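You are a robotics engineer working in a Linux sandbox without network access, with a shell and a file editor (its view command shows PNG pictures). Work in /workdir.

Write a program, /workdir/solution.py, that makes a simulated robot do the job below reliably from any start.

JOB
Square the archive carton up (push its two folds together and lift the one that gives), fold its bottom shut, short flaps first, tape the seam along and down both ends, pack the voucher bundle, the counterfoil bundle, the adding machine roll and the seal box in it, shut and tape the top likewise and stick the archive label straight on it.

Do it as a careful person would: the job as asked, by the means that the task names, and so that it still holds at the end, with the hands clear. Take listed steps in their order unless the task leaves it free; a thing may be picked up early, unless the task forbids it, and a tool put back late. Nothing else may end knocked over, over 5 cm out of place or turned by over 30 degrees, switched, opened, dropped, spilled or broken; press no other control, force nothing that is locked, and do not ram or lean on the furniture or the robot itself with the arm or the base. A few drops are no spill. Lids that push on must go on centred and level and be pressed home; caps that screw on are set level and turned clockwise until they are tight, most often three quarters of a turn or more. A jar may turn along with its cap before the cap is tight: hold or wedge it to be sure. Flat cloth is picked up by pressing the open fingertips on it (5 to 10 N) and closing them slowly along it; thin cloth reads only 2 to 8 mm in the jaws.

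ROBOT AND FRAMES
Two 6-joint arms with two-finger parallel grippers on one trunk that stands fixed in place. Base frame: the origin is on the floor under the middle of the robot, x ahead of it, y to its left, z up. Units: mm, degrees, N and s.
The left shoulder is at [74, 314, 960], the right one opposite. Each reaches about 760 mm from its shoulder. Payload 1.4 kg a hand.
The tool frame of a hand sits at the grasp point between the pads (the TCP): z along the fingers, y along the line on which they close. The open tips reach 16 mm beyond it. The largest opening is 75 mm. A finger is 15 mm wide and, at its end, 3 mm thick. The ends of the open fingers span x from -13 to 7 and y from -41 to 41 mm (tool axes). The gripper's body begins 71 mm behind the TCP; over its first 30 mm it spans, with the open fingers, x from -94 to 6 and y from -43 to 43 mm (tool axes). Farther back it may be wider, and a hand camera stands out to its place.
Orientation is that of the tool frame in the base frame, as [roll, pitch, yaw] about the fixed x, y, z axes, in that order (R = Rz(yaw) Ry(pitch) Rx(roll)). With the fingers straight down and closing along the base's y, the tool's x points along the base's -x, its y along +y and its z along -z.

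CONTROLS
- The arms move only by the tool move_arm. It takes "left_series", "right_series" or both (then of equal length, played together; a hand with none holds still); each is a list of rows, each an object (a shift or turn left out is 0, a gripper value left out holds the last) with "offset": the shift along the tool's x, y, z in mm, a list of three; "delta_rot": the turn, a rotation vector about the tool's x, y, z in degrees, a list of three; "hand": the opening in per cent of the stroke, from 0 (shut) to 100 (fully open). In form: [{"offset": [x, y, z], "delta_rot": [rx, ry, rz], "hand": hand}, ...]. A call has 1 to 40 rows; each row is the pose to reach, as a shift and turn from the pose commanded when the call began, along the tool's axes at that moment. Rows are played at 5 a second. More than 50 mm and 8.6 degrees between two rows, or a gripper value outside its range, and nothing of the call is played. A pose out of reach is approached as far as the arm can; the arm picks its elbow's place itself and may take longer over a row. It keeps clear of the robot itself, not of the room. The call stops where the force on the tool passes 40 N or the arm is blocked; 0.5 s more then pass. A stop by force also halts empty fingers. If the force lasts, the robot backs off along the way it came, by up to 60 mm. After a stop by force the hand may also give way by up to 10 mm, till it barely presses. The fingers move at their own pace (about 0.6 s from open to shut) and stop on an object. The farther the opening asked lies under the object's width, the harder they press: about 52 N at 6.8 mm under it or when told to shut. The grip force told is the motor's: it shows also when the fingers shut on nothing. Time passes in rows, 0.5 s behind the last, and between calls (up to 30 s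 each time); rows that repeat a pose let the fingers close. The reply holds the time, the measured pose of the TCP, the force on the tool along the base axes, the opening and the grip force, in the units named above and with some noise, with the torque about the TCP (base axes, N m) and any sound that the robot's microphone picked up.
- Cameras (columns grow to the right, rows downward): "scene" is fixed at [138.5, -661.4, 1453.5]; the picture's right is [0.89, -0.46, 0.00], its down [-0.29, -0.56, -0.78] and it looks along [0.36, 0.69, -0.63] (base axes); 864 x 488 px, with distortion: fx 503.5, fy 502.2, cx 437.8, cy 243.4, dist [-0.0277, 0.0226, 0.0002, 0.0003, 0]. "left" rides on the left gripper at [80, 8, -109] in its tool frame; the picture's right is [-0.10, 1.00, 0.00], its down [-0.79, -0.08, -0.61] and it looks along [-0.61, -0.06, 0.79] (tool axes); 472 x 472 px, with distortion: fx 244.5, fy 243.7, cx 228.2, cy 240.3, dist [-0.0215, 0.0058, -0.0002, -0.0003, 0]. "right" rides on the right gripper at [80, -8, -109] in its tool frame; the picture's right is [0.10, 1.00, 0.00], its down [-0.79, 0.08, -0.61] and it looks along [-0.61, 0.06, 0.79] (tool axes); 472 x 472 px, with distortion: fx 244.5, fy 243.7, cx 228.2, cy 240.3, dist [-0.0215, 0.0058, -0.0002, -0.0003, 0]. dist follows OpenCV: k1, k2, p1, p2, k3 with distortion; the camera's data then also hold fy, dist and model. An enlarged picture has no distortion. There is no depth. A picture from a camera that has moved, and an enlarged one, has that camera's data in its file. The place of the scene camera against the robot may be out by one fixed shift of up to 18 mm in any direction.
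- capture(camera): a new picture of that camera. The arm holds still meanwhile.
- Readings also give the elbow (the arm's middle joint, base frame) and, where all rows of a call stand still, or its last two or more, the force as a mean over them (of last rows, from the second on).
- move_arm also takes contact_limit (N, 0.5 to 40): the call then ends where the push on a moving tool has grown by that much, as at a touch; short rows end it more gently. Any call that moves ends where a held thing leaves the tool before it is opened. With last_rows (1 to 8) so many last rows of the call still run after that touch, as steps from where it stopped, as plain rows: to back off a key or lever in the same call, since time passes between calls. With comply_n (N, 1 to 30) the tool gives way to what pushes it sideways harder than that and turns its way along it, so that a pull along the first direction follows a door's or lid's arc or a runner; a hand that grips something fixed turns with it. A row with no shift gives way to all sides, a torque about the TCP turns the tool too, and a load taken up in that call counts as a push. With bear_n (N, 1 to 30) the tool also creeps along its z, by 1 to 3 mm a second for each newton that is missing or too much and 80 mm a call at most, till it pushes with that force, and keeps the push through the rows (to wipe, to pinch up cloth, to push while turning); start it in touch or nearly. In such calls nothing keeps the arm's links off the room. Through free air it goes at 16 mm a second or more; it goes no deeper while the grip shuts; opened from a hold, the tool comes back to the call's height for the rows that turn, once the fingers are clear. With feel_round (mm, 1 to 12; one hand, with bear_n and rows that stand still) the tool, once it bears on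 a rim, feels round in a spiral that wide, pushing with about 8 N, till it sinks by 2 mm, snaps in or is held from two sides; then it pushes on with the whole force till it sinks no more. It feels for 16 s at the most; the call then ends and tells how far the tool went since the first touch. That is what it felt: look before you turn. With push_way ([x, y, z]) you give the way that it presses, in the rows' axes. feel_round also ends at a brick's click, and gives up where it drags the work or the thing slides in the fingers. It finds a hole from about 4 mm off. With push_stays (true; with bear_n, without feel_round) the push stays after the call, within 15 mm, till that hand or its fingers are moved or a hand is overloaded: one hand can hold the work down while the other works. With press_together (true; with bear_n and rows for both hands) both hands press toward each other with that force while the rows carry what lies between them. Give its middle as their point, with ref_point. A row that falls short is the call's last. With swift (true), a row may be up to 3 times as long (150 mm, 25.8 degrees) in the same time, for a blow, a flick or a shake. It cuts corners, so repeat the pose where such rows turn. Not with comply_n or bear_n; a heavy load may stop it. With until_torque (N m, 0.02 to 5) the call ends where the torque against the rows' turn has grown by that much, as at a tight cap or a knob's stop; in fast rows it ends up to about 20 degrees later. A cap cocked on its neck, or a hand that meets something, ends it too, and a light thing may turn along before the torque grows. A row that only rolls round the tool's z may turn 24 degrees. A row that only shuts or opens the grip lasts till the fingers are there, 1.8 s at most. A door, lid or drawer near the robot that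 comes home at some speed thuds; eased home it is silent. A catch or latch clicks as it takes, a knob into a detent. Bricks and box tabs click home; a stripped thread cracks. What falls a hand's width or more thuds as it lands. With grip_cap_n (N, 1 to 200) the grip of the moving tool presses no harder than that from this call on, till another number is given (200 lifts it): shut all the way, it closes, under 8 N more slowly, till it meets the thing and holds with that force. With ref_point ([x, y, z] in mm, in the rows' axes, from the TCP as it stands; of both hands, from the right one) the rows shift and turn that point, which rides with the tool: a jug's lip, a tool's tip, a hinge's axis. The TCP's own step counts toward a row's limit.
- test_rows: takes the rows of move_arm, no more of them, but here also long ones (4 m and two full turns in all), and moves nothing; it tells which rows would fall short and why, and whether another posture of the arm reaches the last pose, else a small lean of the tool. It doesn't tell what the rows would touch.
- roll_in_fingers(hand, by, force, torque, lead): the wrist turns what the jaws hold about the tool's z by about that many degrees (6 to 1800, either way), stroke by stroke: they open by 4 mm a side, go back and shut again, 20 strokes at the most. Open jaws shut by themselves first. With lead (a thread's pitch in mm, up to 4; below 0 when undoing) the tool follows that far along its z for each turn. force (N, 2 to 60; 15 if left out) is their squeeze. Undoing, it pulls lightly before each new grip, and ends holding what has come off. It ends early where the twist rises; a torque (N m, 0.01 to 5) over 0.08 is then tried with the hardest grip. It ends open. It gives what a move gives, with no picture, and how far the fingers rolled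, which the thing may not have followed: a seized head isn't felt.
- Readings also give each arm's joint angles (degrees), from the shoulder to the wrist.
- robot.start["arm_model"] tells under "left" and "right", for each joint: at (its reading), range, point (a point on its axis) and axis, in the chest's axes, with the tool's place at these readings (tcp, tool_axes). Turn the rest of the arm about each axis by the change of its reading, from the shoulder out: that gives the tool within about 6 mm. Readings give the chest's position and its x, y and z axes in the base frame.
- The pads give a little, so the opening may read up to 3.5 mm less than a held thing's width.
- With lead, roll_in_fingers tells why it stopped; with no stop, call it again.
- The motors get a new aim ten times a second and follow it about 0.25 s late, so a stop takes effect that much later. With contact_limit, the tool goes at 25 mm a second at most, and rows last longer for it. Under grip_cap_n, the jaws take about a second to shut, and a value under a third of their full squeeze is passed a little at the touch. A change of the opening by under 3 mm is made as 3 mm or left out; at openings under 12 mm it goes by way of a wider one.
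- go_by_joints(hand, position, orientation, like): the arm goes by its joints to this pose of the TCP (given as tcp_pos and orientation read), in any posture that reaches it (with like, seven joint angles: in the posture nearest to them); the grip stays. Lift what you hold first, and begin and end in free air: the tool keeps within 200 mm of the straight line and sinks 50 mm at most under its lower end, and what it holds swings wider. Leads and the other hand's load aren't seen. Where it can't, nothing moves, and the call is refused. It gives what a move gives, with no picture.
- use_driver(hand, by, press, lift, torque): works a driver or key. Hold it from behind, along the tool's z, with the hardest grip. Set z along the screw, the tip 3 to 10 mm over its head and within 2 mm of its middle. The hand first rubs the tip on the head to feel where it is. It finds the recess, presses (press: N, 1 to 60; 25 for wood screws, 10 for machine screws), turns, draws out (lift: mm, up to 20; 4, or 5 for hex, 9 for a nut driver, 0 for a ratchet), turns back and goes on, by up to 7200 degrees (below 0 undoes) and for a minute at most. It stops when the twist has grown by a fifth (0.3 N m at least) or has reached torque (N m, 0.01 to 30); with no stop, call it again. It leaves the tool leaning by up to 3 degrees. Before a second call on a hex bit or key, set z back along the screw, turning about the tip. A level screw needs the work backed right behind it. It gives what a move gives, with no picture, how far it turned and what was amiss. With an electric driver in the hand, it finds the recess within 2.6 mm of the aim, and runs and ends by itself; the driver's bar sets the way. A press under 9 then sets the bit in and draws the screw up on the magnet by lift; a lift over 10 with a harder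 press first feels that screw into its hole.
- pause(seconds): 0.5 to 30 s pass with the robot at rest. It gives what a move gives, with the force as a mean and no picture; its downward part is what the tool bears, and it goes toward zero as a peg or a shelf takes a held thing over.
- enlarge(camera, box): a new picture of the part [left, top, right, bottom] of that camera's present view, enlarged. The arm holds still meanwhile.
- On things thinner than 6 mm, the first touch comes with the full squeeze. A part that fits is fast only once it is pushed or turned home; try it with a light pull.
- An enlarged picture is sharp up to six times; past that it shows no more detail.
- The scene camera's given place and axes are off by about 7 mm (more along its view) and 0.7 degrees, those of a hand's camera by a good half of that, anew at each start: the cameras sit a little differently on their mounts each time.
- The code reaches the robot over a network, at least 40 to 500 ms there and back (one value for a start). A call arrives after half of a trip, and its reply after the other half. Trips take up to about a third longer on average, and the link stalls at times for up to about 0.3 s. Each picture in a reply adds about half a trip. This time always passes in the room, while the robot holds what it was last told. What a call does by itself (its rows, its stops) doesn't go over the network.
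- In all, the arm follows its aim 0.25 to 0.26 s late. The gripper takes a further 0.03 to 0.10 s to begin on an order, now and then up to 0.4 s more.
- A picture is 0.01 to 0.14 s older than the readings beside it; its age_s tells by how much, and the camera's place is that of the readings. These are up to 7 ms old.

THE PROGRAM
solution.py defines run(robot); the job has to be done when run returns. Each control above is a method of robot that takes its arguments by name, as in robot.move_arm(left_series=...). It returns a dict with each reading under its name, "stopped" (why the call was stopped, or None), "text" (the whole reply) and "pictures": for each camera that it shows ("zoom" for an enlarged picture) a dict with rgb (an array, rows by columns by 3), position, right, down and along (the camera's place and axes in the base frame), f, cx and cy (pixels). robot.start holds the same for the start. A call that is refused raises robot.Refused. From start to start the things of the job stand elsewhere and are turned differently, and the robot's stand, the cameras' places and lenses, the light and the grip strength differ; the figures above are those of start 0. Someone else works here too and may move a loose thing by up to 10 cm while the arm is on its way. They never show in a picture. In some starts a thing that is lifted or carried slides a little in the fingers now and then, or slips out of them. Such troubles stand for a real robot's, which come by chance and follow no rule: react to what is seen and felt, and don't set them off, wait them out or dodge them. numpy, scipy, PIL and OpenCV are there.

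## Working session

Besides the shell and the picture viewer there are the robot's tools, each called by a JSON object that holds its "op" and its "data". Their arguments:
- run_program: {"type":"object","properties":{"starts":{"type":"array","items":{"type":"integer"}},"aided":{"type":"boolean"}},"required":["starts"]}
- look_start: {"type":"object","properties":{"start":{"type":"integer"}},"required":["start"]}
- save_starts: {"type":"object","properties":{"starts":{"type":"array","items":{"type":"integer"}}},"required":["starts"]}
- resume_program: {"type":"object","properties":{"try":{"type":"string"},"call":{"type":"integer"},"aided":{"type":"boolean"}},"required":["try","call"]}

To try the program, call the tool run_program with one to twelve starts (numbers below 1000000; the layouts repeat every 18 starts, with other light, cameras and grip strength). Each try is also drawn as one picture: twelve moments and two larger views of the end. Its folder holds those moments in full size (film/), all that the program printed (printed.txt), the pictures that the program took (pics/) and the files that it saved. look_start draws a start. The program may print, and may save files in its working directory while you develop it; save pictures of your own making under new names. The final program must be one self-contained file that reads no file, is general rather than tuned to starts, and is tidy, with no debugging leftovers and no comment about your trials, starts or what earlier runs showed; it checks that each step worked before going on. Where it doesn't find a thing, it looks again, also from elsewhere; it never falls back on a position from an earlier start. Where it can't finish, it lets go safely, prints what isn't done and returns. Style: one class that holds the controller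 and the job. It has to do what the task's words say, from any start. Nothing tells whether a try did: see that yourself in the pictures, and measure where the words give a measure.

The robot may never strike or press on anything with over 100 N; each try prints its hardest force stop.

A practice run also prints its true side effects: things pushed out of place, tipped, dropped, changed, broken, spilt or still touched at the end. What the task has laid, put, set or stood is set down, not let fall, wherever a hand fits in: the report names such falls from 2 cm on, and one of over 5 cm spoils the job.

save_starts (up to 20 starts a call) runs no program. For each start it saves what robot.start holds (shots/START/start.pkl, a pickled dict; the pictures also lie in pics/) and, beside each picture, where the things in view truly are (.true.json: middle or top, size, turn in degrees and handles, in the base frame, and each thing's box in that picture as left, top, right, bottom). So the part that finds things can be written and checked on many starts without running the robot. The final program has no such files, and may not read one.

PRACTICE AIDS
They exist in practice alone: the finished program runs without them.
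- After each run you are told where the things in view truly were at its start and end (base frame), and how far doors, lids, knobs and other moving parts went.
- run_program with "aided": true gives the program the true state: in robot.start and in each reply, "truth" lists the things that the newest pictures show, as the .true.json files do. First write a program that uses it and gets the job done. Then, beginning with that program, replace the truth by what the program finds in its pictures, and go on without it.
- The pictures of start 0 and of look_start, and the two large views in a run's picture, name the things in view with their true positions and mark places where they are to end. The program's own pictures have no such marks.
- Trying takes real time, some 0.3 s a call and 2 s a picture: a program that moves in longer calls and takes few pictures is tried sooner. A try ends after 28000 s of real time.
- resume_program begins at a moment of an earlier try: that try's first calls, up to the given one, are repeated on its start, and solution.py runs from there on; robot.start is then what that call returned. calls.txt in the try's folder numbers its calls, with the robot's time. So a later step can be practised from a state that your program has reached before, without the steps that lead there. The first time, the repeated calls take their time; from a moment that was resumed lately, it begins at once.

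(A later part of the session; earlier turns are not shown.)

{"op": "run_program", "data": {"starts": [112,110,121,123,125,127,129,132,135,140]}}

```text
start 112: the program ran to its end; ended at 623 s after 350 calls; force stops 0; side effects: none; picture: runs/094_start112/film.png
truly, at the start (base frame, mm): voucher bundle middle [443.0, 370.0, 776.0], turned -90.0 degrees; archive carton inside top [490.0, 140.0, 828.0], turned -90.0 degrees; counterfoil bundle middle [641.0, 370.0, 774.0], turned -90.0 degrees; adding machine roll middle [542.0, 414.0, 781.0], turned -90.0 degrees; seal box middle [542.0, 326.0, 777.0], turned -90.0 degrees; archive label middle [463.0, -250.0, 837.0], turned -90.0 degrees; archive carton back bottom flap middle [446.0, -10.0, 761.0], turned to 0.0 degrees (shut 90.0, open 0.0); archive carton right bottom flap middle [450.0, -45.0, 754.0], turned to -0.0 degrees (shut 90.0, open 0.0); archive carton front bottom flap middle [446.0, 140.0, 752.0], turned to 0.0 degrees (shut 90.0, open 0.0); archive carton back wall middle [530.0, -10.0, 761.0], turned to 178.0 degrees (shut 90.0, open 0.0); archive carton right wall middle [530.0, -45.0, 754.0], turned to 2.0 degrees (shut 90.0, open 0.0); archive carton left bottom flap middle [450.0, 175.0, 758.0], turned to 0.0 degrees (shut 90.0, open 0.0); label feeder middle [489.0, -250.0, 799.0], turned -90.0 degrees; archive carton left wall middle [530.0, 175.0, 758.0], turned to 2.0 degrees (shut 90.0, open 0.0); archive carton back top flap middle [614.0, -10.0, 761.0], turned to 0.0 degrees (shut 90.0, open 0.0); archive carton right top flap middle [610.0, -45.0, 754.0], turned to -0.0 degrees (shut 90.0, open 0.0)
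truly, at the end (base frame, mm): archive carton middle [584.0, 254.0, 797.0], turned -9.0 degrees; voucher bundle middle [552.0, 232.0, 771.0], turned 171.0 degrees; adding machine roll middle [542.0, 418.0, 781.0], turned -90.0 degrees; seal box middle [537.0, 350.0, 777.0], turned -97.0 degrees; archive label middle [463.0, -250.0, 837.0], turned -90.0 degrees; archive carton left top flap middle [464.0, 196.0, 877.0], turned to -1.4 degrees (shut 90.0, open 0.0); label feeder middle [489.0, -250.0, 799.0], turned -90.0 degrees; archive carton left wall middle [464.0, 196.0, 797.0], turned to 87.4 degrees (shut 90.0, open 0.0); archive carton front top flap middle [584.0, 255.0, 881.0], turned to -0.5 degrees (shut 90.0, open 0.0); goods board middle [545.0, 374.0, 764.0], turned -90.0 degrees; tape board middle [545.0, -320.0, 764.0], turned -90.0 degrees; red tape gun middle [611.0, -319.0, 791.0], turned -90.0 degrees; archive carton back top flap middle [566.0, 102.0, 881.0], turned to 0.3 degrees (shut 90.0, open 0.0); archive carton back wall middle [566.0, 102.0, 797.0], turned to 92.6 degrees (shut 90.0, open 0.0); archive carton right top flap middle [685.0, 160.0, 877.0], turned to -0.0 degrees (shut 90.0, open 0.0); archive carton right wall middle [685.0, 160.0, 797.0], turned to 87.4 degrees (shut 90.0, open 0.0)
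truly, parts that move: archive carton back bottom flap turns from 90 (shut) to 0 (open) degrees: 0 at the start, -7.2 to 90.4 on the way, 90.2 at the end; archive carton right bottom flap turns from 90 (shut) to 0 (open) degrees: -0 at the start, -0 to 163.3 on the way, 89.8 at the end; archive carton front bottom flap turns from 90 (shut) to 0 (open) degrees: 0 at the start, 0 to 90.3 on the way, 90.1 at the end; archive carton back wall turns from 90 (shut) to 0 (open) degrees: 178 at the start, 45 to 178 on the way, 92.6 at the end; archive carton right wall turns from 90 (shut) to 0 (open) degrees: 2 at the start, 2 to 135 on the way, 87.4 at the end; archive carton left bottom flap turns from 90 (shut) to 0 (open) degrees: 0 at the start, 0 to 162.5 on the way, 89.8 at the end; archive carton left wall turns from 90 (shut) to 0 (open) degrees: 2 at the start, 2 to 135 on the way, 87.4 at the end; archive carton back top flap turns from 90 (shut) to 0 (open) degrees: 0 at the start, -1.6 to 3 on the way, 0.3 at the end
Trouble: the counterfoil bundle does not go down
Trouble: stopped in row 2 (left hand): the held thing left the tool; the commanded pose is now the measured one
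Trouble: the carton is not to be seen
Trouble: the carton is not to be seen
Trouble: the carton is not to be seen
Could not pack the goods: the carton is not to be seen. Not done: pack the goods, fold its top shut, tape its top, stick the label on

start 110: the program ran to its end; ended at 915 s after 430 calls; force stops 0; side effects: none; picture: runs/094_start110/film.png
truly, at the start (base frame, mm): archive carton middle [495.0, 0.0, 752.0], turned -84.0 degrees; voucher bundle middle [424.0, 219.0, 776.0], turned -88.0 degrees; archive carton inside top [456.0, -4.0, 828.0], turned -84.0 degrees; counterfoil bundle middle [622.0, 226.0, 774.0], turned -88.0 degrees; adding machine roll middle [522.0, 267.0, 781.0], turned -88.0 degrees; seal box middle [525.0, 179.0, 777.0], turned -88.0 degrees; archive label middle [442.0, -396.0, 837.0], turned -90.0 degrees; archive carton back bottom flap middle [427.0, -158.0, 761.0], turned to 0.0 degrees (shut 90.0, open 0.0); archive carton right bottom flap middle [434.0, -192.0, 754.0], turned to -0.0 degrees (shut 90.0, open 0.0); archive carton front bottom flap middle [412.0, -9.0, 752.0], turned to 0.0 degrees (shut 90.0, open 0.0); archive carton left bottom flap middle [412.0, 27.0, 758.0], turned to 0.0 degrees (shut 90.0, open 0.0); archive carton back wall middle [510.0, -149.0, 761.0], turned to 178.0 degrees (shut 90.0, open 0.0); archive carton right wall middle [514.0, -184.0, 754.0], turned to 2.0 degrees (shut 90.0, open 0.0); archive carton left wall middle [492.0, 35.0, 758.0], turned to 2.0 degrees (shut 90.0, open 0.0); archive carton back top flap middle [594.0, -141.0, 761.0], turned to 0.0 degrees (shut 90.0, open 0.0); archive carton right top flap middle [593.0, -176.0, 754.0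], turned to -0.0 degrees (shut 90.0, open 0.0)
truly, at the end (base frame, mm): archive carton middle [525.0, -3.0, 797.0], turned -113.0 degrees; counterfoil bundle middle [465.0, 82.0, 769.0], turned 65.0 degrees; seal box middle [434.0, 20.0, 785.0], turned 155.0 degrees; archive label middle [442.0, -396.0, 837.0], turned -90.0 degrees; label feeder middle [468.0, -396.0, 799.0], turned -90.0 degrees; tape board middle [524.0, -466.0, 764.0], turned -90.0 degrees; goods board middle [526.0, 233.0, 764.0], turned -91.0 degrees; red tape gun middle [589.0, -469.0, 791.0], turned -90.0 degrees; archive carton left wall middle [497.0, 127.0, 797.0], turned to 87.5 degrees (shut 90.0, open 0.0); archive carton left top flap middle [484.0, 91.0, 840.0], turned to 88.5 degrees (shut 90.0, open 0.0); archive carton right wall middle [410.0, -79.0, 797.0], turned to 87.5 degrees (shut 90.0, open 0.0); archive carton back top flap middle [408.0, 40.0, 868.0], turned to 49.1 degrees (shut 90.0, open 0.0); archive carton back wall middle [382.0, 51.0, 797.0], turned to 92.5 degrees (shut 90.0, open 0.0); archive carton right top flap middle [423.0, -43.0, 838.0], turned to 91.1 degrees (shut 90.0, open 0.0); archive carton left bottom flap middle [484.0, 91.0, 755.0], turned to 89.7 degrees (shut 90.0, open 0.0); archive carton front top flap middle [502.0, 7.0, 871.0], turned to 42.7 degrees (shut 90.0, open 0.0)
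truly, parts that move: archive carton back bottom flap turns from 90 (shut) to 0 (open) degrees: 0 at the start, -7.6 to 90.4 on the way, 90 at the end; archive carton right bottom flap turns from 90 (shut) to 0 (open) degrees: -0 at the start, -0 to 161.1 on the way, 89.7 at the end; archive carton front bottom flap turns from 90 (shut) to 0 (open) degrees: 0 at the start, 0 to 90.4 on the way, 90 at the end; archive carton left bottom flap turns from 90 (shut) to 0 (open) degrees: 0 at the start, 0 to 162.9 on the way, 89.7 at the end; archive carton back wall turns from 90 (shut) to 0 (open) degrees: 178 at the start, 45 to 178 on the way, 92.5 at the end; archive carton right wall turns from 90 (shut) to 0 (open) degrees: 2 at the start, 2 to 135 on the way, 87.5 at the end; archive carton left wall turns from 90 (shut) to 0 (open) degrees: 2 at the start, 2 to 135 on the way, 87.5 at the end; archive carton back top flap turns from 90 (shut) to 0 (open) degrees: 0 at the start, -0.7 to 88.4 on the way, 49.1 at the end
Trouble: stopped in row 2 (right hand): the arm was blocked (hand on something outside); the commanded pose is now the measured one
Trouble: the fingers landed on the seal box
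Trouble: the fingers landed on the seal box
Trouble: the fingers landed on the seal box
Trouble: stopped in row 2 (right hand): the arm was blocked (hand on something outside); the commanded pose is now the measured one
Trouble: stopped in row 2 (right hand): the arm was blocked (hand on something outside); the commanded pose is now the measured one
Trouble: stopped in row 2 (right hand): the arm was blocked; the commanded pose is now the measured one
Trouble: stopped in row 2 (right hand): the arm was blocked; the commanded pose is now the measured one
Could not fold its top shut: the flaps do not stay down. Not done: fold its top shut, tape its top, stick the label on

start 121: the program ran to its end; ended at 982 s after 502 calls; force stops 0; side effects: none; picture: runs/094_start121/film.png
truly, at the start (base frame, mm): archive carton middle [393.0, -46.0, 752.0], turned -77.0 degrees; voucher bundle middle [373.0, 224.0, 776.0], turned -99.0 degrees; archive carton inside top [354.0, -55.0, 828.0], turned -77.0 degrees; counterfoil bundle middle [568.0, 192.0, 774.0], turned -99.0 degrees; adding machine roll middle [477.0, 251.0, 781.0], turned -99.0 degrees; seal box middle [463.0, 165.0, 777.0], turned -99.0 degrees; archive label middle [359.0, -476.0, 837.0], turned -92.0 degrees; archive carton back bottom flap middle [343.0, -211.0, 761.0], turned to 0.0 degrees (shut 90.0, open 0.0); archive carton front bottom flap middle [311.0, -65.0, 752.0], turned to 0.0 degrees (shut 90.0, open 0.0); archive carton left bottom flap middle [307.0, -30.0, 758.0], turned to 0.0 degrees (shut 90.0, open 0.0); archive carton back wall middle [425.0, -193.0, 761.0], turned to 178.0 degrees (shut 90.0, open 0.0); archive carton left wall middle [385.0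, -12.0, 758.0], turned to 2.0 degrees (shut 90.0, open 0.0); archive carton back top flap middle [507.0, -175.0, 761.0], turned to 0.0 degrees (shut 90.0, open 0.0); archive carton front top flap middle [475.0, -28.0, 752.0], turned to 0.0 degrees (shut 90.0, open 0.0); archive carton left top flap middle [463.0, 5.0, 758.0], turned to 0.0 degrees (shut 90.0, open 0.0); stationery drawer middle [414.0, -100.0, 637.0], slid to 0.0 (shut 0.0, open 270.0)
truly, at the end (base frame, mm): archive carton middle [519.0, -41.0, 797.0], turned -92.0 degrees; archive label middle [476.0, -41.0, 845.0], turned -1.0 degrees; label feeder middle [386.0, -476.0, 799.0], turned -92.0 degrees; tape board middle [439.0, -548.0, 764.0], turned -92.0 degrees; archive carton right wall middle [438.0, -153.0, 797.0], turned to 87.5 degrees (shut 90.0, open 0.0); goods board middle [473.0, 207.0, 764.0], turned -99.0 degrees; archive carton right top flap middle [438.0, -115.0, 839.0], turned to 89.8 degrees (shut 90.0, open 0.0); red tape gun middle [503.0, -554.0, 791.0], turned -91.0 degrees; archive carton back top flap middle [403.0, -43.0, 843.0], turned to 90.1 degrees (shut 90.0, open 0.0); archive carton left wall middle [446.0, 70.0, 797.0], turned to 87.5 degrees (shut 90.0, open 0.0); archive carton back wall middle [365.0, -42.0, 797.0], turned to 92.5 degrees (shut 90.0, open 0.0); archive carton left top flap middle [446.0, 32.0, 839.0], turned to 89.8 degrees (shut 90.0, open 0.0); archive carton front top flap middle [481.0, -40.0, 843.0], turned to 90.1 degrees (shut 90.0, open 0.0); stationery drawer middle [414.0, -100.0, 637.0], slid to 0.0 (shut 0.0, open 270.0); carton leaflet middle [712.0, -155.0, 883.0], turned -93.0 degrees; index card middle [710.0, 220.0, 751.0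], turned -87.0 degrees
truly, parts that move: archive carton back bottom flap turns from 90 (shut) to 0 (open) degrees: 0 at the start, -5.8 to 90.3 on the way, 90 at the end; archive carton front bottom flap turns from 90 (shut) to 0 (open) degrees: 0 at the start, 0 to 90.4 on the way, 90 at the end; archive carton left bottom flap turns from 90 (shut) to 0 (open) degrees: 0 at the start, 0 to 161.3 on the way, 89.7 at the end; archive carton back wall turns from 90 (shut) to 0 (open) degrees: 178 at the start, 45 to 178 on the way, 92.5 at the end; archive carton left wall turns from 90 (shut) to 0 (open) degrees: 2 at the start, 2 to 135 on the way, 87.5 at the end; archive carton back top flap turns from 90 (shut) to 0 (open) degrees: 0 at the start, 0 to 90.3 on the way, 90.1 at the end; archive carton front top flap turns from 90 (shut) to 0 (open) degrees: 0 at the start, -7 to 90.2 on the way, 90.1 at the end; archive carton left top flap turns from 90 (shut) to 0 (open) degrees: 0 at the start, -1.5 to 101.8 on the way, 89.8 at the end
Trouble: stopped in row 4 (left hand): the held thing left the tool; the commanded pose is now the measured one

start 123: the program ran to its end; ended at 919 s after 489 calls; force stops 0; side effects: none; picture: runs/094_start123/film.png
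truly, at the start (base frame, mm): archive carton middle [500.0, 95.0, 752.0], turned -71.0 degrees; voucher bundle middle [469.0, 326.0, 776.0], turned -93.0 degrees; archive carton inside top [462.0, 82.0, 828.0], turned -71.0 degrees; counterfoil bundle middle [666.0, 316.0, 774.0], turned -93.0 degrees; adding machine roll middle [570.0, 365.0, 781.0], turned -93.0 degrees; seal box middle [565.0, 277.0, 777.0], turned -93.0 degrees; archive label middle [443.0, -292.0, 837.0], turned -91.0 degrees; archive carton front bottom flap middle [421.0, 67.0, 752.0], turned to 0.0 degrees (shut 90.0, open 0.0); archive carton left bottom flap middle [413.0, 102.0, 758.0], turned to 0.0 degrees (shut 90.0, open 0.0); archive carton back bottom flap middle [469.0, -74.0, 761.0], turned to 0.0 degrees (shut 90.0, open 0.0); archive carton right bottom flap middle [484.0, -106.0, 754.0], turned to -0.0 degrees (shut 90.0, open 0.0); archive carton left wall middle [488.0, 128.0, 758.0], turned to 2.0 degrees (shut 90.0, open 0.0); archive carton back wall middle [549.0, -47.0, 761.0], turned to 178.0 degrees (shut 90.0, open 0.0); label feeder middle [469.0, -292.0, 799.0], turned -91.0 degrees; goods board middle [570.0, 321.0, 764.0], turned -93.0 degrees; archive carton left top flap middle [564.0, 154.0, 758.0], turned to 0.0 degrees (shut 90.0, open 0.0)
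truly, at the end (base frame, mm): archive carton middle [549.0, -37.0, 797.0], turned -92.0 degrees; archive label middle [443.0, -292.0, 837.0], turned -91.0 degrees; label feeder middle [469.0, -292.0, 799.0], turned -91.0 degrees; tape board middle [524.0, -363.0, 764.0], turned -91.0 degrees; red tape gun middle [584.0, -365.0, 791.0], turned -90.0 degrees; archive carton right wall middle [468.0, -150.0, 797.0], turned to 87.4 degrees (shut 90.0, open 0.0); goods board middle [570.0, 321.0, 764.0], turned -93.0 degrees; archive carton right top flap middle [468.0, -112.0, 838.0], turned to 92.1 degrees (shut 90.0, open 0.0); archive carton left wall middle [475.0, 74.0, 797.0], turned to 87.4 degrees (shut 90.0, open 0.0); archive carton back top flap middle [433.0, -40.0, 843.0], turned to 90.3 degrees (shut 90.0, open 0.0); archive carton back wall middle [395.0, -39.0, 797.0], turned to 92.6 degrees (shut 90.0, open 0.0); archive carton left top flap middle [476.0, 35.0, 839.0], turned to 89.9 degrees (shut 90.0, open 0.0); archive carton front top flap middle [511.0, -36.0, 843.0], turned to 90.1 degrees (shut 90.0, open 0.0)
truly, parts that move: archive carton front bottom flap turns from 90 (shut) to 0 (open) degrees: 0 at the start, 0 to 90.4 on the way, 90 at the end; archive carton left bottom flap turns from 90 (shut) to 0 (open) degrees: 0 at the start, 0 to 165.2 on the way, 89.7 at the end; archive carton back bottom flap turns from 90 (shut) to 0 (open) degrees: 0 at the start, -7.2 to 90.4 on the way, 90 at the end; archive carton right bottom flap turns from 90 (shut) to 0 (open) degrees: -0 at the start, -0 to 164.2 on the way, 89.7 at the end; archive carton left wall turns from 90 (shut) to 0 (open) degrees: 2 at the start, 2 to 135 on the way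, 87.4 at the end; archive carton back wall turns from 90 (shut) to 0 (open) degrees: 178 at the start, 45 to 178 on the way, 92.6 at the end; archive carton left top flap turns from 90 (shut) to 0 (open) degrees: 0 at the start, -4.6 to 105.3 on the way, 89.9 at the end; archive carton front top flap turns from 90 (shut) to 0 (open) degrees: 0 at the start, -5.7 to 90.3 on the way, 90.1 at the end
Trouble: the label is not in the fingers
Trouble: the label is not in the fingers
Trouble: the label is not in the fingers
Could not stick the label on: the label is not in the fingers. Not done: stick the label on

start 125: the program ran to its end; ended at 821 s after 445 calls; force stops 0; side effects: none; picture: runs/094_start125/film.png
truly, at the start (base frame, mm): archive carton middle [447.0, 141.0, 752.0], turned -70.0 degrees; voucher bundle middle [389.0, 392.0, 776.0], turned -87.0 degrees; archive carton inside top [409.0, 128.0, 828.0], turned -70.0 degrees; counterfoil bundle middle [587.0, 401.0, 774.0], turned -87.0 degrees; adding machine roll middle [486.0, 441.0, 781.0], turned -87.0 degrees; seal box middle [490.0, 353.0, 777.0], turned -87.0 degrees; archive label middle [402.0, -287.0, 837.0], turned -89.0 degrees; archive carton back bottom flap middle [418.0, -28.0, 761.0], turned to 0.0 degrees (shut 90.0, open 0.0); archive carton front bottom flap middle [368.0, 113.0, 752.0], turned to 0.0 degrees (shut 90.0, open 0.0); archive carton left bottom flap middle [360.0, 147.0, 758.0], turned to 0.0 degrees (shut 90.0, open 0.0); archive carton back wall middle [497.0, 0.0, 761.0], turned to 178.0 degrees (shut 90.0, open 0.0); archive carton left wall middle [435.0, 174.0, 758.0], turned to 2.0 degrees (shut 90.0, open 0.0); archive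 carton back top flap middle [576.0, 28.0, 761.0], turned to 0.0 degrees (shut 90.0, open 0.0); archive carton front top flap middle [526.0, 169.0, 752.0], turned to 0.0 degrees (shut 90.0, open 0.0); label feeder middle [428.0, -286.0, 799.0], turned -89.0 degrees; archive carton left top flap middle [510.0, 201.0, 758.0], turned to 0.0 degrees (shut 90.0, open 0.0)
truly, at the end (base frame, mm): archive carton middle [533.0, -37.0, 797.0], turned -92.0 degrees; archive label middle [489.0, -37.0, 846.0], turned -1.0 degrees; label feeder middle [428.0, -286.0, 799.0], turned -89.0 degrees; tape board middle [485.0, -355.0, 764.0], turned -89.0 degrees; goods board middle [491.0, 397.0, 764.0], turned -87.0 degrees; red tape gun middle [548.0, -357.0, 791.0], turned -89.0 degrees; archive carton right wall middle [453.0, -150.0, 797.0], turned to 87.4 degrees (shut 90.0, open 0.0); archive carton right top flap middle [452.0, -112.0, 839.0], turned to 90.5 degrees (shut 90.0, open 0.0); archive carton left wall middle [459.0, 74.0, 797.0], turned to 87.4 degrees (shut 90.0, open 0.0); archive carton back top flap middle [417.0, -40.0, 843.0], turned to 90.2 degrees (shut 90.0, open 0.0); archive carton back wall middle [379.0, -39.0, 797.0], turned to 92.6 degrees (shut 90.0, open 0.0); archive carton left top flap middle [460.0, 36.0, 839.0], turned to 89.9 degrees (shut 90.0, open 0.0); archive carton front top flap middle [495.0, -36.0, 843.0], turned to 90.1 degrees (shut 90.0, open 0.0); stationery drawer middle [464.0, 100.0, 637.0], slid to 0.0 (shut 0.0, open 270.0)
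truly, parts that move: archive carton back bottom flap turns from 90 (shut) to 0 (open) degrees: 0 at the start, -8.2 to 90.4 on the way, 90 at the end; archive carton front bottom flap turns from 90 (shut) to 0 (open) degrees: 0 at the start, 0 to 90.4 on the way, 90 at the end; archive carton left bottom flap turns from 90 (shut) to 0 (open) degrees: 0 at the start, 0 to 163.5 on the way, 89.7 at the end; archive carton back wall turns from 90 (shut) to 0 (open) degrees: 178 at the start, 45 to 178 on the way, 92.6 at the end; archive carton left wall turns from 90 (shut) to 0 (open) degrees: 2 at the start, 2 to 135 on the way, 87.4 at the end; archive carton back top flap turns from 90 (shut) to 0 (open) degrees: 0 at the start, 0 to 90.3 on the way, 90.2 at the end; archive carton front top flap turns from 90 (shut) to 0 (open) degrees: 0 at the start, -7.7 to 90.1 on the way, 90.1 at the end; archive carton left top flap turns from 90 (shut) to 0 (open) degrees: 0 at the start, -1.2 to 100.8 on the way, 89.9 at the end

start 127: the program ran to its end; ended at 931 s after 444 calls; force stops 0; side effects: none; picture: runs/094_start127/film.png
truly, at the start (base frame, mm): archive carton middle [472.0, -55.0, 752.0], turned -85.0 degrees; voucher bundle middle [394.0, 182.0, 776.0], turned -87.0 degrees; archive carton inside top [432.0, -59.0, 828.0], turned -85.0 degrees; counterfoil bundle middle [592.0, 191.0, 774.0], turned -87.0 degrees; adding machine roll middle [491.0, 230.0, 781.0], turned -87.0 degrees; seal box middle [495.0, 143.0, 777.0], turned -87.0 degrees; archive label middle [397.0, -451.0, 837.0], turned -86.0 degrees; archive carton front bottom flap middle [388.0, -62.0, 752.0], turned to 0.0 degrees (shut 90.0, open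 0.0); archive carton left bottom flap middle [389.0, -27.0, 758.0], turned to 0.0 degrees (shut 90.0, open 0.0); archive carton back bottom flap middle [400.0, -212.0, 761.0], turned to 0.0 degrees (shut 90.0, open 0.0); archive carton left wall middle [469.0, -20.0, 758.0], turned to 2.0 degrees (shut 90.0, open 0.0); archive carton back wall middle [484.0, -205.0, 761.0], turned to 178.0 degrees (shut 90.0, open 0.0); archive carton left top flap middle [548.0, -14.0, 758.0], turned to 0.0 degrees (shut 90.0, open 0.0); archive carton front top flap middle [555.0, -49.0, 752.0], turned to 0.0 degrees (shut 90.0, open 0.0); archive carton back top flap middle [567.0, -198.0, 761.0], turned to 0.0 degrees (shut 90.0, open 0.0); stationery drawer middle [464.0, -100.0, 637.0], slid to 0.0 (shut 0.0, open 270.0)
truly, at the end (base frame, mm): archive carton middle [527.0, -50.0, 797.0], turned -93.0 degrees; archive label middle [487.0, -51.0, 846.0], turned -3.0 degrees; label feeder middle [423.0, -450.0, 799.0], turned -86.0 degrees; archive carton right wall middle [444.0, -161.0, 797.0], turned to 87.4 degrees (shut 90.0, open 0.0); tape board middle [484.0, -516.0, 764.0], turned -86.0 degrees; archive carton right top flap middle [445.0, -122.0, 838.0], turned to 91.1 degrees (shut 90.0, open 0.0); goods board middle [496.0, 187.0, 764.0], turned -87.0 degrees; red tape gun middle [548.0, -516.0, 791.0], turned -87.0 degrees; archive carton back top flap middle [412.0, -50.0, 843.0], turned to 90.2 degrees (shut 90.0, open 0.0); archive carton back wall middle [374.0, -48.0, 797.0], turned to 92.6 degrees (shut 90.0, open 0.0); archive carton left wall middle [457.0, 63.0, 797.0], turned to 87.4 degrees (shut 90.0, open 0.0); archive carton front top flap middle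 [489.0, -48.0, 843.0], turned to 90.3 degrees (shut 90.0, open 0.0); archive carton left top flap middle [456.0, 25.0, 839.0], turned to 89.9 degrees (shut 90.0, open 0.0); archive carton back bottom flap middle [412.0, -50.0, 752.0], turned to 90.0 degrees (shut 90.0, open 0.0); stationery drawer middle [464.0, -100.0, 637.0], slid to 0.0 (shut 0.0, open 270.0)
truly, parts that move: archive carton front bottom flap turns from 90 (shut) to 0 (open) degrees: 0 at the start, 0 to 90.4 on the way, 90 at the end; archive carton left bottom flap turns from 90 (shut) to 0 (open) degrees: 0 at the start, 0 to 164.2 on the way, 89.7 at the end; archive carton back bottom flap turns from 90 (shut) to 0 (open) degrees: 0 at the start, -6.7 to 90.5 on the way, 90 at the end; archive carton left wall turns from 90 (shut) to 0 (open) degrees: 2 at the start, 2 to 135 on the way, 87.4 at the end; archive carton back wall turns from 90 (shut) to 0 (open) degrees: 178 at the start, 45 to 178 on the way, 92.6 at the end; archive carton left top flap turns from 90 (shut) to 0 (open) degrees: 0 at the start, -1.4 to 106 on the way, 89.9 at the end; archive carton front top flap turns from 90 (shut) to 0 (open) degrees: 0 at the start, -7.8 to 90.3 on the way, 90.3 at the end; archive carton back top flap turns from 90 (shut) to 0 (open) degrees: 0 at the start, 0 to 90.3 on the way, 90.2 at the end

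start 129: the program ran to its end; ended at 806 s after 447 calls; force stops 0; side effects: none; picture: runs/094_start129/film.png
truly, at the start (base frame, mm): archive carton middle [383.0, 58.0, 752.0], turned -88.0 degrees; voucher bundle middle [343.0, 342.0, 776.0], turned -94.0 degrees; archive carton inside top [343.0, 57.0, 828.0], turned -88.0 degrees; counterfoil bundle middle [541.0, 328.0, 774.0], turned -94.0 degrees; adding machine roll middle [445.0, 379.0, 781.0], turned -94.0 degrees; seal box middle [439.0, 291.0, 777.0], turned -94.0 degrees; archive label middle [358.0, -317.0, 837.0], turned -90.0 degrees; archive carton back bottom flap middle [305.0, -95.0, 761.0], turned to 0.0 degrees (shut 90.0, open 0.0); archive carton right bottom flap middle [310.0, -130.0, 754.0], turned to -0.0 degrees (shut 90.0, open 0.0); archive carton front bottom flap middle [299.0, 55.0, 752.0], turned to 0.0 degrees (shut 90.0, open 0.0); archive carton back wall middle [389.0, -91.0, 761.0], turned to 178.0 degrees (shut 90.0, open 0.0); goods board middle [445.0, 335.0, 764.0], turned -94.0 degrees; archive carton left bottom flap middle [302.0, 90.0, 758.0], turned to 0.0 degrees (shut 90.0, open 0.0); archive carton right wall middle [390.0, -127.0, 754.0], turned to 2.0 degrees (shut 90.0, open 0.0); archive carton left wall middle [381.0, 94.0, 758.0], turned to 2.0 degrees (shut 90.0, open 0.0); archive carton left top flap middle [461.0, 97.0, 758.0], turned to 0.0 degrees (shut 90.0, open 0.0)
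truly, at the end (base frame, mm): archive carton middle [521.0, -32.0, 797.0], turned -92.0 degrees; archive label middle [477.0, -35.0, 845.0], turned -2.0 degrees; label feeder middle [384.0, -317.0, 799.0], turned -90.0 degrees; tape board middle [440.0, -387.0, 764.0], turned -90.0 degrees; goods board middle [445.0, 335.0, 764.0], turned -94.0 degrees; red tape gun middle [500.0, -393.0, 791.0], turned -89.0 degrees; archive carton right wall middle [440.0, -144.0, 797.0], turned to 87.4 degrees (shut 90.0, open 0.0); archive carton right top flap middle [440.0, -106.0, 839.0], turned to 90.0 degrees (shut 90.0, open 0.0); archive carton right bottom flap middle [440.0, -106.0, 755.0], turned to 89.7 degrees (shut 90.0, open 0.0); archive carton left wall middle [449.0, 79.0, 797.0], turned to 87.4 degrees (shut 90.0, open 0.0); archive carton back top flap middle [405.0, -34.0, 843.0], turned to 90.2 degrees (shut 90.0, open 0.0); archive carton left top flap middle [449.0, 41.0, 839.0], turned to 89.8 degrees (shut 90.0, open 0.0); archive carton back wall middle [367.0, -33.0, 797.0], turned to 92.6 degrees (shut 90.0, open 0.0); archive carton front top flap middle [483.0, -31.0, 843.0], turned to 90.1 degrees (shut 90.0, open 0.0); index card middle [710.0, 370.0, 751.0], turned -87.0 degrees
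truly, parts that move: archive carton back bottom flap turns from 90 (shut) to 0 (open) degrees: 0 at the start, -7.9 to 90.3 on the way, 90 at the end; archive carton right bottom flap turns from 90 (shut) to 0 (open) degrees: -0 at the start, -0 to 160.4 on the way, 89.7 at the end; archive carton front bottom flap turns from 90 (shut) to 0 (open) degrees: 0 at the start, 0 to 90.4 on the way, 90 at the end; archive carton back wall turns from 90 (shut) to 0 (open) degrees: 178 at the start, 45 to 178 on the way, 92.6 at the end; archive carton left bottom flap turns from 90 (shut) to 0 (open) degrees: 0 at the start, 0 to 163 on the way, 89.7 at the end; archive carton right wall turns from 90 (shut) to 0 (open) degrees: 2 at the start, 2 to 135 on the way, 87.4 at the end; archive carton left wall turns from 90 (shut) to 0 (open) degrees: 2 at the start, 2 to 135 on the way, 87.4 at the end; archive carton left top flap turns from 90 (shut) to 0 (open) degrees: 0 at the start, -1.3 to 102 on the way, 89.8 at the end

start 132: the program ran to its end; ended at 280 s after 162 calls; force stops 0; side effects: none; picture: runs/094_start132/film.png
truly, at the start (base frame, mm): archive carton middle [480.0, 90.0, 752.0], turned -90.0 degrees; voucher bundle middle [393.0, 320.0, 776.0], turned -90.0 degrees; archive carton inside top [440.0, 90.0, 828.0], turned -90.0 degrees; counterfoil bundle middle [591.0, 320.0, 774.0], turned -90.0 degrees; adding machine roll middle [492.0, 364.0, 781.0], turned -90.0 degrees; seal box middle [492.0, 276.0, 777.0], turned -90.0 degrees; archive label middle [413.0, -300.0, 837.0], turned -90.0 degrees; archive carton back bottom flap middle [396.0, -60.0, 761.0], turned to 0.0 degrees (shut 90.0, open 0.0); archive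 carton right bottom flap middle [400.0, -95.0, 754.0], turned to -0.0 degrees (shut 90.0, open 0.0); archive carton left bottom flap middle [400.0, 125.0, 758.0], turned to 0.0 degrees (shut 90.0, open 0.0); archive carton front bottom flap middle [396.0, 90.0, 752.0], turned to 0.0 degrees (shut 90.0, open 0.0); archive carton back wall middle [480.0, -60.0, 761.0], turned to 178.0 degrees (shut 90.0, open 0.0); goods board middle [495.0, 320.0, 764.0], turned -90.0 degrees; archive carton right wall middle [480.0, -95.0, 754.0], turned to 2.0 degrees (shut 90.0, open 0.0); archive carton left wall middle [480.0, 125.0, 758.0], turned to 2.0 degrees (shut 90.0, open 0.0); label feeder middle [439.0, -300.0, 799.0], turned -90.0 degrees
truly, at the end (base frame, mm): archive carton middle [397.0, -92.0, 871.0], turned -29.0 degrees; voucher bundle middle [393.0, 320.0, 776.0], turned -90.0 degrees; counterfoil bundle middle [591.0, 320.0, 774.0], turned -90.0 degrees; adding machine roll middle [492.0, 364.0, 781.0], turned -90.0 degrees; seal box middle [492.0, 276.0, 777.0], turned -90.0 degrees; archive label middle [413.0, -300.0, 837.0], turned -90.0 degrees; label feeder middle [439.0, -300.0, 799.0], turned -90.0 degrees; tape board middle [495.0, -370.0, 764.0], turned -90.0 degrees; red tape gun middle [537.0, -348.0, 791.0], turned -90.0 degrees; goods board middle [495.0, 320.0, 764.0], turned -90.0 degrees; archive carton front bottom flap middle [411.0, -66.0, 941.0], turned to 51.0 degrees (shut 90.0, open 0.0); archive carton front top flap middle [397.0, -92.0, 788.0], turned to 0.7 degrees (shut 90.0, open 0.0); archive carton right bottom flap middle [502.0, -62.0, 913.0], turned to 89.9 degrees (shut 90.0, open 0.0); archive carton right wall middle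 [535.0, -82.0, 871.0], turned to 87.4 degrees (shut 90.0, open 0.0); archive carton left wall middle [340.0, 28.0, 871.0], turned to 87.4 degrees (shut 90.0, open 0.0); archive carton left bottom flap middle [372.0, 8.0, 914.0], turned to 89.2 degrees (shut 90.0, open 0.0)
truly, parts that move: archive carton back bottom flap turns from 90 (shut) to 0 (open) degrees: 0 at the start, -8 to 90.3 on the way, 50.5 at the end; archive carton right bottom flap turns from 90 (shut) to 0 (open) degrees: -0 at the start, -0 to 159.7 on the way, 89.9 at the end; archive carton left bottom flap turns from 90 (shut) to 0 (open) degrees: 0 at the start, 0 to 158.5 on the way, 89.2 at the end; archive carton front bottom flap turns from 90 (shut) to 0 (open) degrees: 0 at the start, 0 to 90.3 on the way, 51 at the end; archive carton back wall turns from 90 (shut) to 0 (open) degrees: 178 at the start, 45 to 178 on the way, 92.6 at the end; archive carton right wall turns from 90 (shut) to 0 (open) degrees: 2 at the start, 2 to 135 on the way, 87.4 at the end; archive carton left wall turns from 90 (shut) to 0 (open) degrees: 2 at the start, 2 to 135 on the way, 87.4 at the end; archive carton left top flap turns from 90 (shut) to 0 (open) degrees: 0 at the start, 0 to 0 on the way, -0 at the end
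Trouble: stopped in row 7 (right hand): the held thing left the tool; the commanded pose is now the measured one
Trouble: the fingers landed on the gun
Trouble: the fingers landed on the gun
Could not tape its bottom: the fingers landed on the gun. Not done: tape its bottom, turn it over, pack the goods, fold its top shut, tape its top, stick the label on

start 135: the program ran to its end; ended at 876 s after 444 calls; force stops 0; side effects: none; picture: runs/094_start135/film.png
truly, at the start (base frame, mm): archive carton middle [482.0, 27.0, 752.0], turned -82.0 degrees; voucher bundle middle [595.0, 279.0, 776.0], turned 76.0 degrees; archive carton inside top [443.0, 21.0, 828.0], turned -82.0 degrees; counterfoil bundle middle [404.0, 328.0, 774.0], turned 76.0 degrees; adding machine roll middle [488.0, 261.0, 781.0], turned 76.0 degrees; seal box middle [510.0, 346.0, 777.0], turned 76.0 degrees; archive label middle [413.0, -350.0, 837.0], turned -90.0 degrees; archive carton back bottom flap middle [421.0, -134.0, 761.0], turned to 0.0 degrees (shut 90.0, open 0.0); archive carton front bottom flap middle [399.0, 14.0, 752.0], turned to 0.0 degrees (shut 90.0, open 0.0); archive carton left bottom flap middle [398.0, 50.0, 758.0], turned to 0.0 degrees (shut 90.0, open 0.0); archive carton right bottom flap middle [430.0, -168.0, 754.0], turned to -0.0 degrees (shut 90.0, open 0.0); archive carton back wall middle [504.0, -122.0, 761.0], turned to 178.0 degrees (shut 90.0, open 0.0); archive carton left wall middle [477.0, 61.0, 758.0], turned to 2.0 degrees (shut 90.0, open 0.0); archive carton right wall middle [509.0, -157.0, 754.0], turned to 2.0 degrees (shut 90.0, open 0.0); label feeder middle [439.0, -350.0, 799.0], turned -90.0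 degrees; archive carton back top flap middle [587.0, -109.0, 761.0], turned to 0.0 degrees (shut 90.0, open 0.0)
truly, at the end (base frame, mm): archive carton middle [523.0, -30.0, 797.0], turned -92.0 degrees; archive label middle [481.0, -28.0, 846.0], turned -2.0 degrees; label feeder middle [439.0, -350.0, 799.0], turned -90.0 degrees; goods board middle [496.0, 304.0, 764.0], turned 76.0 degrees; tape board middle [495.0, -420.0, 764.0], turned -90.0 degrees; red tape gun middle [555.0, -427.0, 791.0], turned -91.0 degrees; archive carton right wall middle [443.0, -143.0, 797.0], turned to 87.4 degrees (shut 90.0, open 0.0); archive carton right top flap middle [442.0, -104.0, 839.0], turned to 90.0 degrees (shut 90.0, open 0.0); archive carton left wall middle [449.0, 81.0, 797.0], turned to 87.4 degrees (shut 90.0, open 0.0); archive carton back top flap middle [407.0, -33.0, 843.0], turned to 90.2 degrees (shut 90.0, open 0.0); archive carton left top flap middle [449.0, 43.0, 839.0], turned to 89.9 degrees (shut 90.0, open 0.0); archive carton back wall middle [369.0, -32.0, 797.0], turned to 92.6 degrees (shut 90.0, open 0.0); archive carton front top flap middle [484.0, -29.0, 843.0], turned to 90.3 degrees (shut 90.0, open 0.0)
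truly, parts that move: archive carton back bottom flap turns from 90 (shut) to 0 (open) degrees: 0 at the start, -7.2 to 90.3 on the way, 90 at the end; archive carton front bottom flap turns from 90 (shut) to 0 (open) degrees: 0 at the start, 0 to 90.3 on the way, 90 at the end; archive carton left bottom flap turns from 90 (shut) to 0 (open) degrees: 0 at the start, 0 to 161 on the way, 89.7 at the end; archive carton right bottom flap turns from 90 (shut) to 0 (open) degrees: -0 at the start, -0 to 160.9 on the way, 89.7 at the end; archive carton back wall turns from 90 (shut) to 0 (open) degrees: 178 at the start, 45 to 178 on the way, 92.6 at the end; archive carton left wall turns from 90 (shut) to 0 (open) degrees: 2 at the start, 2 to 135 on the way, 87.4 at the end; archive carton right wall turns from 90 (shut) to 0 (open) degrees: 2 at the start, 2 to 135 on the way, 87.4 at the end; archive carton back top flap turns from 90 (shut) to 0 (open) degrees: 0 at the start, -0.9 to 90.3 on the way, 90.2 at the end

start 140: the program ran to its end; ended at 1229 s after 656 calls; force stops 0; side effects: none; picture: runs/094_start140/film.png
truly, at the start (base frame, mm): archive carton middle [392.0, -55.0, 752.0], turned -88.0 degrees; voucher bundle middle [399.0, 183.0, 776.0], turned -90.0 degrees; archive carton inside top [352.0, -56.0, 828.0], turned -88.0 degrees; counterfoil bundle middle [597.0, 183.0, 774.0], turned -90.0 degrees; adding machine roll middle [497.0, 227.0, 781.0], turned -90.0 degrees; seal box middle [498.0, 139.0, 777.0], turned -90.0 degrees; archive label middle [346.0, -442.0, 837.0], turned -90.0 degrees; archive carton back bottom flap middle [314.0, -208.0, 761.0], turned to 0.0 degrees (shut 90.0, open 0.0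); archive carton front bottom flap middle [308.0, -58.0, 752.0], turned to 0.0 degrees (shut 90.0, open 0.0); archive carton left bottom flap middle [310.0, -23.0, 758.0], turned to 0.0 degrees (shut 90.0, open 0.0); archive carton back wall middle [398.0, -204.0, 761.0], turned to 178.0 degrees (shut 90.0, open 0.0); archive carton left wall middle [390.0, -20.0, 758.0], turned to 2.0 degrees (shut 90.0, open 0.0); archive carton back top flap middle [482.0, -201.0, 761.0], turned to 0.0 degrees (shut 90.0, open 0.0); archive carton front top flap middle [475.0, -51.0, 752.0], turned to 0.0 degrees (shut 90.0, open 0.0); archive carton left top flap middle [470.0, -16.0, 758.0], turned to 0.0 degrees (shut 90.0, open 0.0); stationery drawer middle [414.0, -100.0, 637.0], slid to 0.0 (shut 0.0, open 270.0)
truly, at the end (base frame, mm): archive carton middle [519.0, -46.0, 797.0], turned -93.0 degrees; archive label middle [476.0, -46.0, 845.0], turned -3.0 degrees; label feeder middle [372.0, -442.0, 799.0], turned -90.0 degrees; tape board middle [428.0, -512.0, 764.0], turned -90.0 degrees; red tape gun middle [511.0, -515.0, 795.0], turned -94.0 degrees; archive carton right wall middle [436.0, -156.0, 797.0], turned to 87.5 degrees (shut 90.0, open 0.0); archive carton right top flap middle [436.0, -118.0, 839.0], turned to 90.0 degrees (shut 90.0, open 0.0); goods board middle [501.0, 183.0, 764.0], turned -90.0 degrees; archive carton back top flap middle [404.0, -45.0, 843.0], turned to 90.2 degrees (shut 90.0, open 0.0); archive carton left wall middle [449.0, 67.0, 797.0], turned to 87.5 degrees (shut 90.0, open 0.0); archive carton back wall middle [365.0, -43.0, 797.0], turned to 92.5 degrees (shut 90.0, open 0.0); archive carton left top flap middle [448.0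, 29.0, 839.0], turned to 89.9 degrees (shut 90.0, open 0.0); archive carton front top flap middle [481.0, -43.0, 843.0], turned to 90.3 degrees (shut 90.0, open 0.0); carton leaflet middle [706.0, -187.0, 883.0], turned -90.0 degrees; stationery drawer middle [414.0, -100.0, 637.0], slid to 0.0 (shut 0.0, open 270.0); index card middle [710.0, 220.0, 751.0], turned -87.0 degrees
truly, parts that move: archive carton back bottom flap turns from 90 (shut) to 0 (open) degrees: 0 at the start, -6.8 to 90.3 on the way, 90 at the end; archive carton front bottom flap turns from 90 (shut) to 0 (open) degrees: 0 at the start, 0 to 90.4 on the way, 90 at the end; archive carton left bottom flap turns from 90 (shut) to 0 (open) degrees: 0 at the start, 0 to 164.3 on the way, 89.7 at the end; archive carton back wall turns from 90 (shut) to 0 (open) degrees: 178 at the start, 46.4 to 178 on the way, 92.5 at the end; archive carton left wall turns from 90 (shut) to 0 (open) degrees: 2 at the start, 2 to 133.6 on the way, 87.5 at the end; archive carton back top flap turns from 90 (shut) to 0 (open) degrees: 0 at the start, -0.9 to 90.3 on the way, 90.2 at the end; archive carton front top flap turns from 90 (shut) to 0 (open) degrees: 0 at the start, -7.1 to 90.3 on the way, 90.3 at the end; archive carton left top flap turns from 90 (shut) to 0 (open) degrees: 0 at the start, -1.3 to 105.6 on the way, 89.9 at the end
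Trouble: stopped in row 2 (right hand): the arm was blocked (hand on something outside); the commanded pose is now the measured one
```

```bash
cd /workdir
ls runs/094_start112 runs/094_start112/film; ls runs/094_start112/pics | wc -l; sed -n '200,300p' runs/094_start112/calls.txt | cut -c1-200
```

```text
runs/094_start112:
calls.txt
film
film.png
pics
printed.txt
solution.py

runs/094_start112/film:
00_0s.png
01_30s.png
02_81s.png
03_103s.png
04_132s.png
05_178s.png
06_216s.png
07_268s.png
08_330s.png
09_413s.png
10_515s.png
11_623s.png
216
200 368.9 s move_arm
201 369.1 s capture
202 369.2 s capture
203 369.4 s enlarge
204 382.4 s move_arm
205 383.6 s move_arm
206 384.7 s move_arm
207 388.3 s move_arm
208 391.9 s move_arm
209 392.9 s move_arm
210 395.0 s move_arm
211 398.3 s move_arm
212 398.4 s capture
213 398.6 s capture
214 398.8 s enlarge
215 409.5 s move_arm
216 409.6 s capture
217 409.7 s enlarge
218 411.6 s move_arm
219 412.6 s move_arm
220 413.6 s move_arm
221 414.8 s move_arm
222 415.8 s move_arm
223 418.0 s move_arm
224 419.5 s move_arm
225 423.1 s move_arm
226 423.2 s capture
227 423.4 s enlarge
228 433.4 s move_arm
229 434.4 s move_arm
230 437.0 s move_arm
231 438.2 s move_arm
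232 439.2 s move_arm
233 441.3 s move_arm
234 445.1 s move_arm
235 445.3 s capture
236 445.4 s enlarge
237 447.3 s move_arm
238 450.7 s move_arm
239 452.1 s move_arm
240 453.4 s move_arm
241 455.4 s move_arm
242 456.6 s move_arm
243 457.8 s move_arm
244 461.3 s move_arm
245 461.4 s capture
246 461.6 s enlarge
247 463.5 s move_arm
248 464.6 s move_arm
249 465.6 s move_arm
250 467.1 s move_arm
251 468.1 s move_arm
252 470.1 s move_arm
253 471.5 s move_arm
254 475.2 s move_arm
255 475.3 s capture
256 475.5 s enlarge
257 481.1 s move_arm
258 482.5 s move_arm
259 485.0 s move_arm
260 486.2 s move_arm
261 488.2 s move_arm
262 491.6 s move_arm
263 491.7 s capture
264 491.9 s enlarge
265 497.1 s move_arm
266 498.3 s move_arm
267 500.8 s move_arm
268 502.5 s move_arm
269 503.7 s move_arm
270 504.5 s move_arm
271 506.3 s move_arm
272 515.0 s move_arm
273 515.9 s go_by_joints
274 516.0 s capture
275 516.1 s enlarge
276 521.9 s move_arm
277 522.0 s capture
278 522.1 s enlarge
279 528.0 s move_arm
280 529.0 s move_arm
281 530.2 s move_arm
282 531.5 s move_arm
283 532.5 s move_arm
284 534.7 s move_arm
285 536.1 s move_arm
286 539.8 s move_arm
287 540.6 s go_by_joints
288 540.7 s capture
289 540.9 s enlarge
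290 544.1 s move_arm
291 544.2 s capture
292 544.4 s enlarge
293 548.5 s move_arm
294 548.6 s capture
295 548.8 s enlarge
296 551.9 s move_arm
297 552.0 s capture
298 552.2 s enlarge
299 554.8 s move_arm
300 556.6 s move_arm
```

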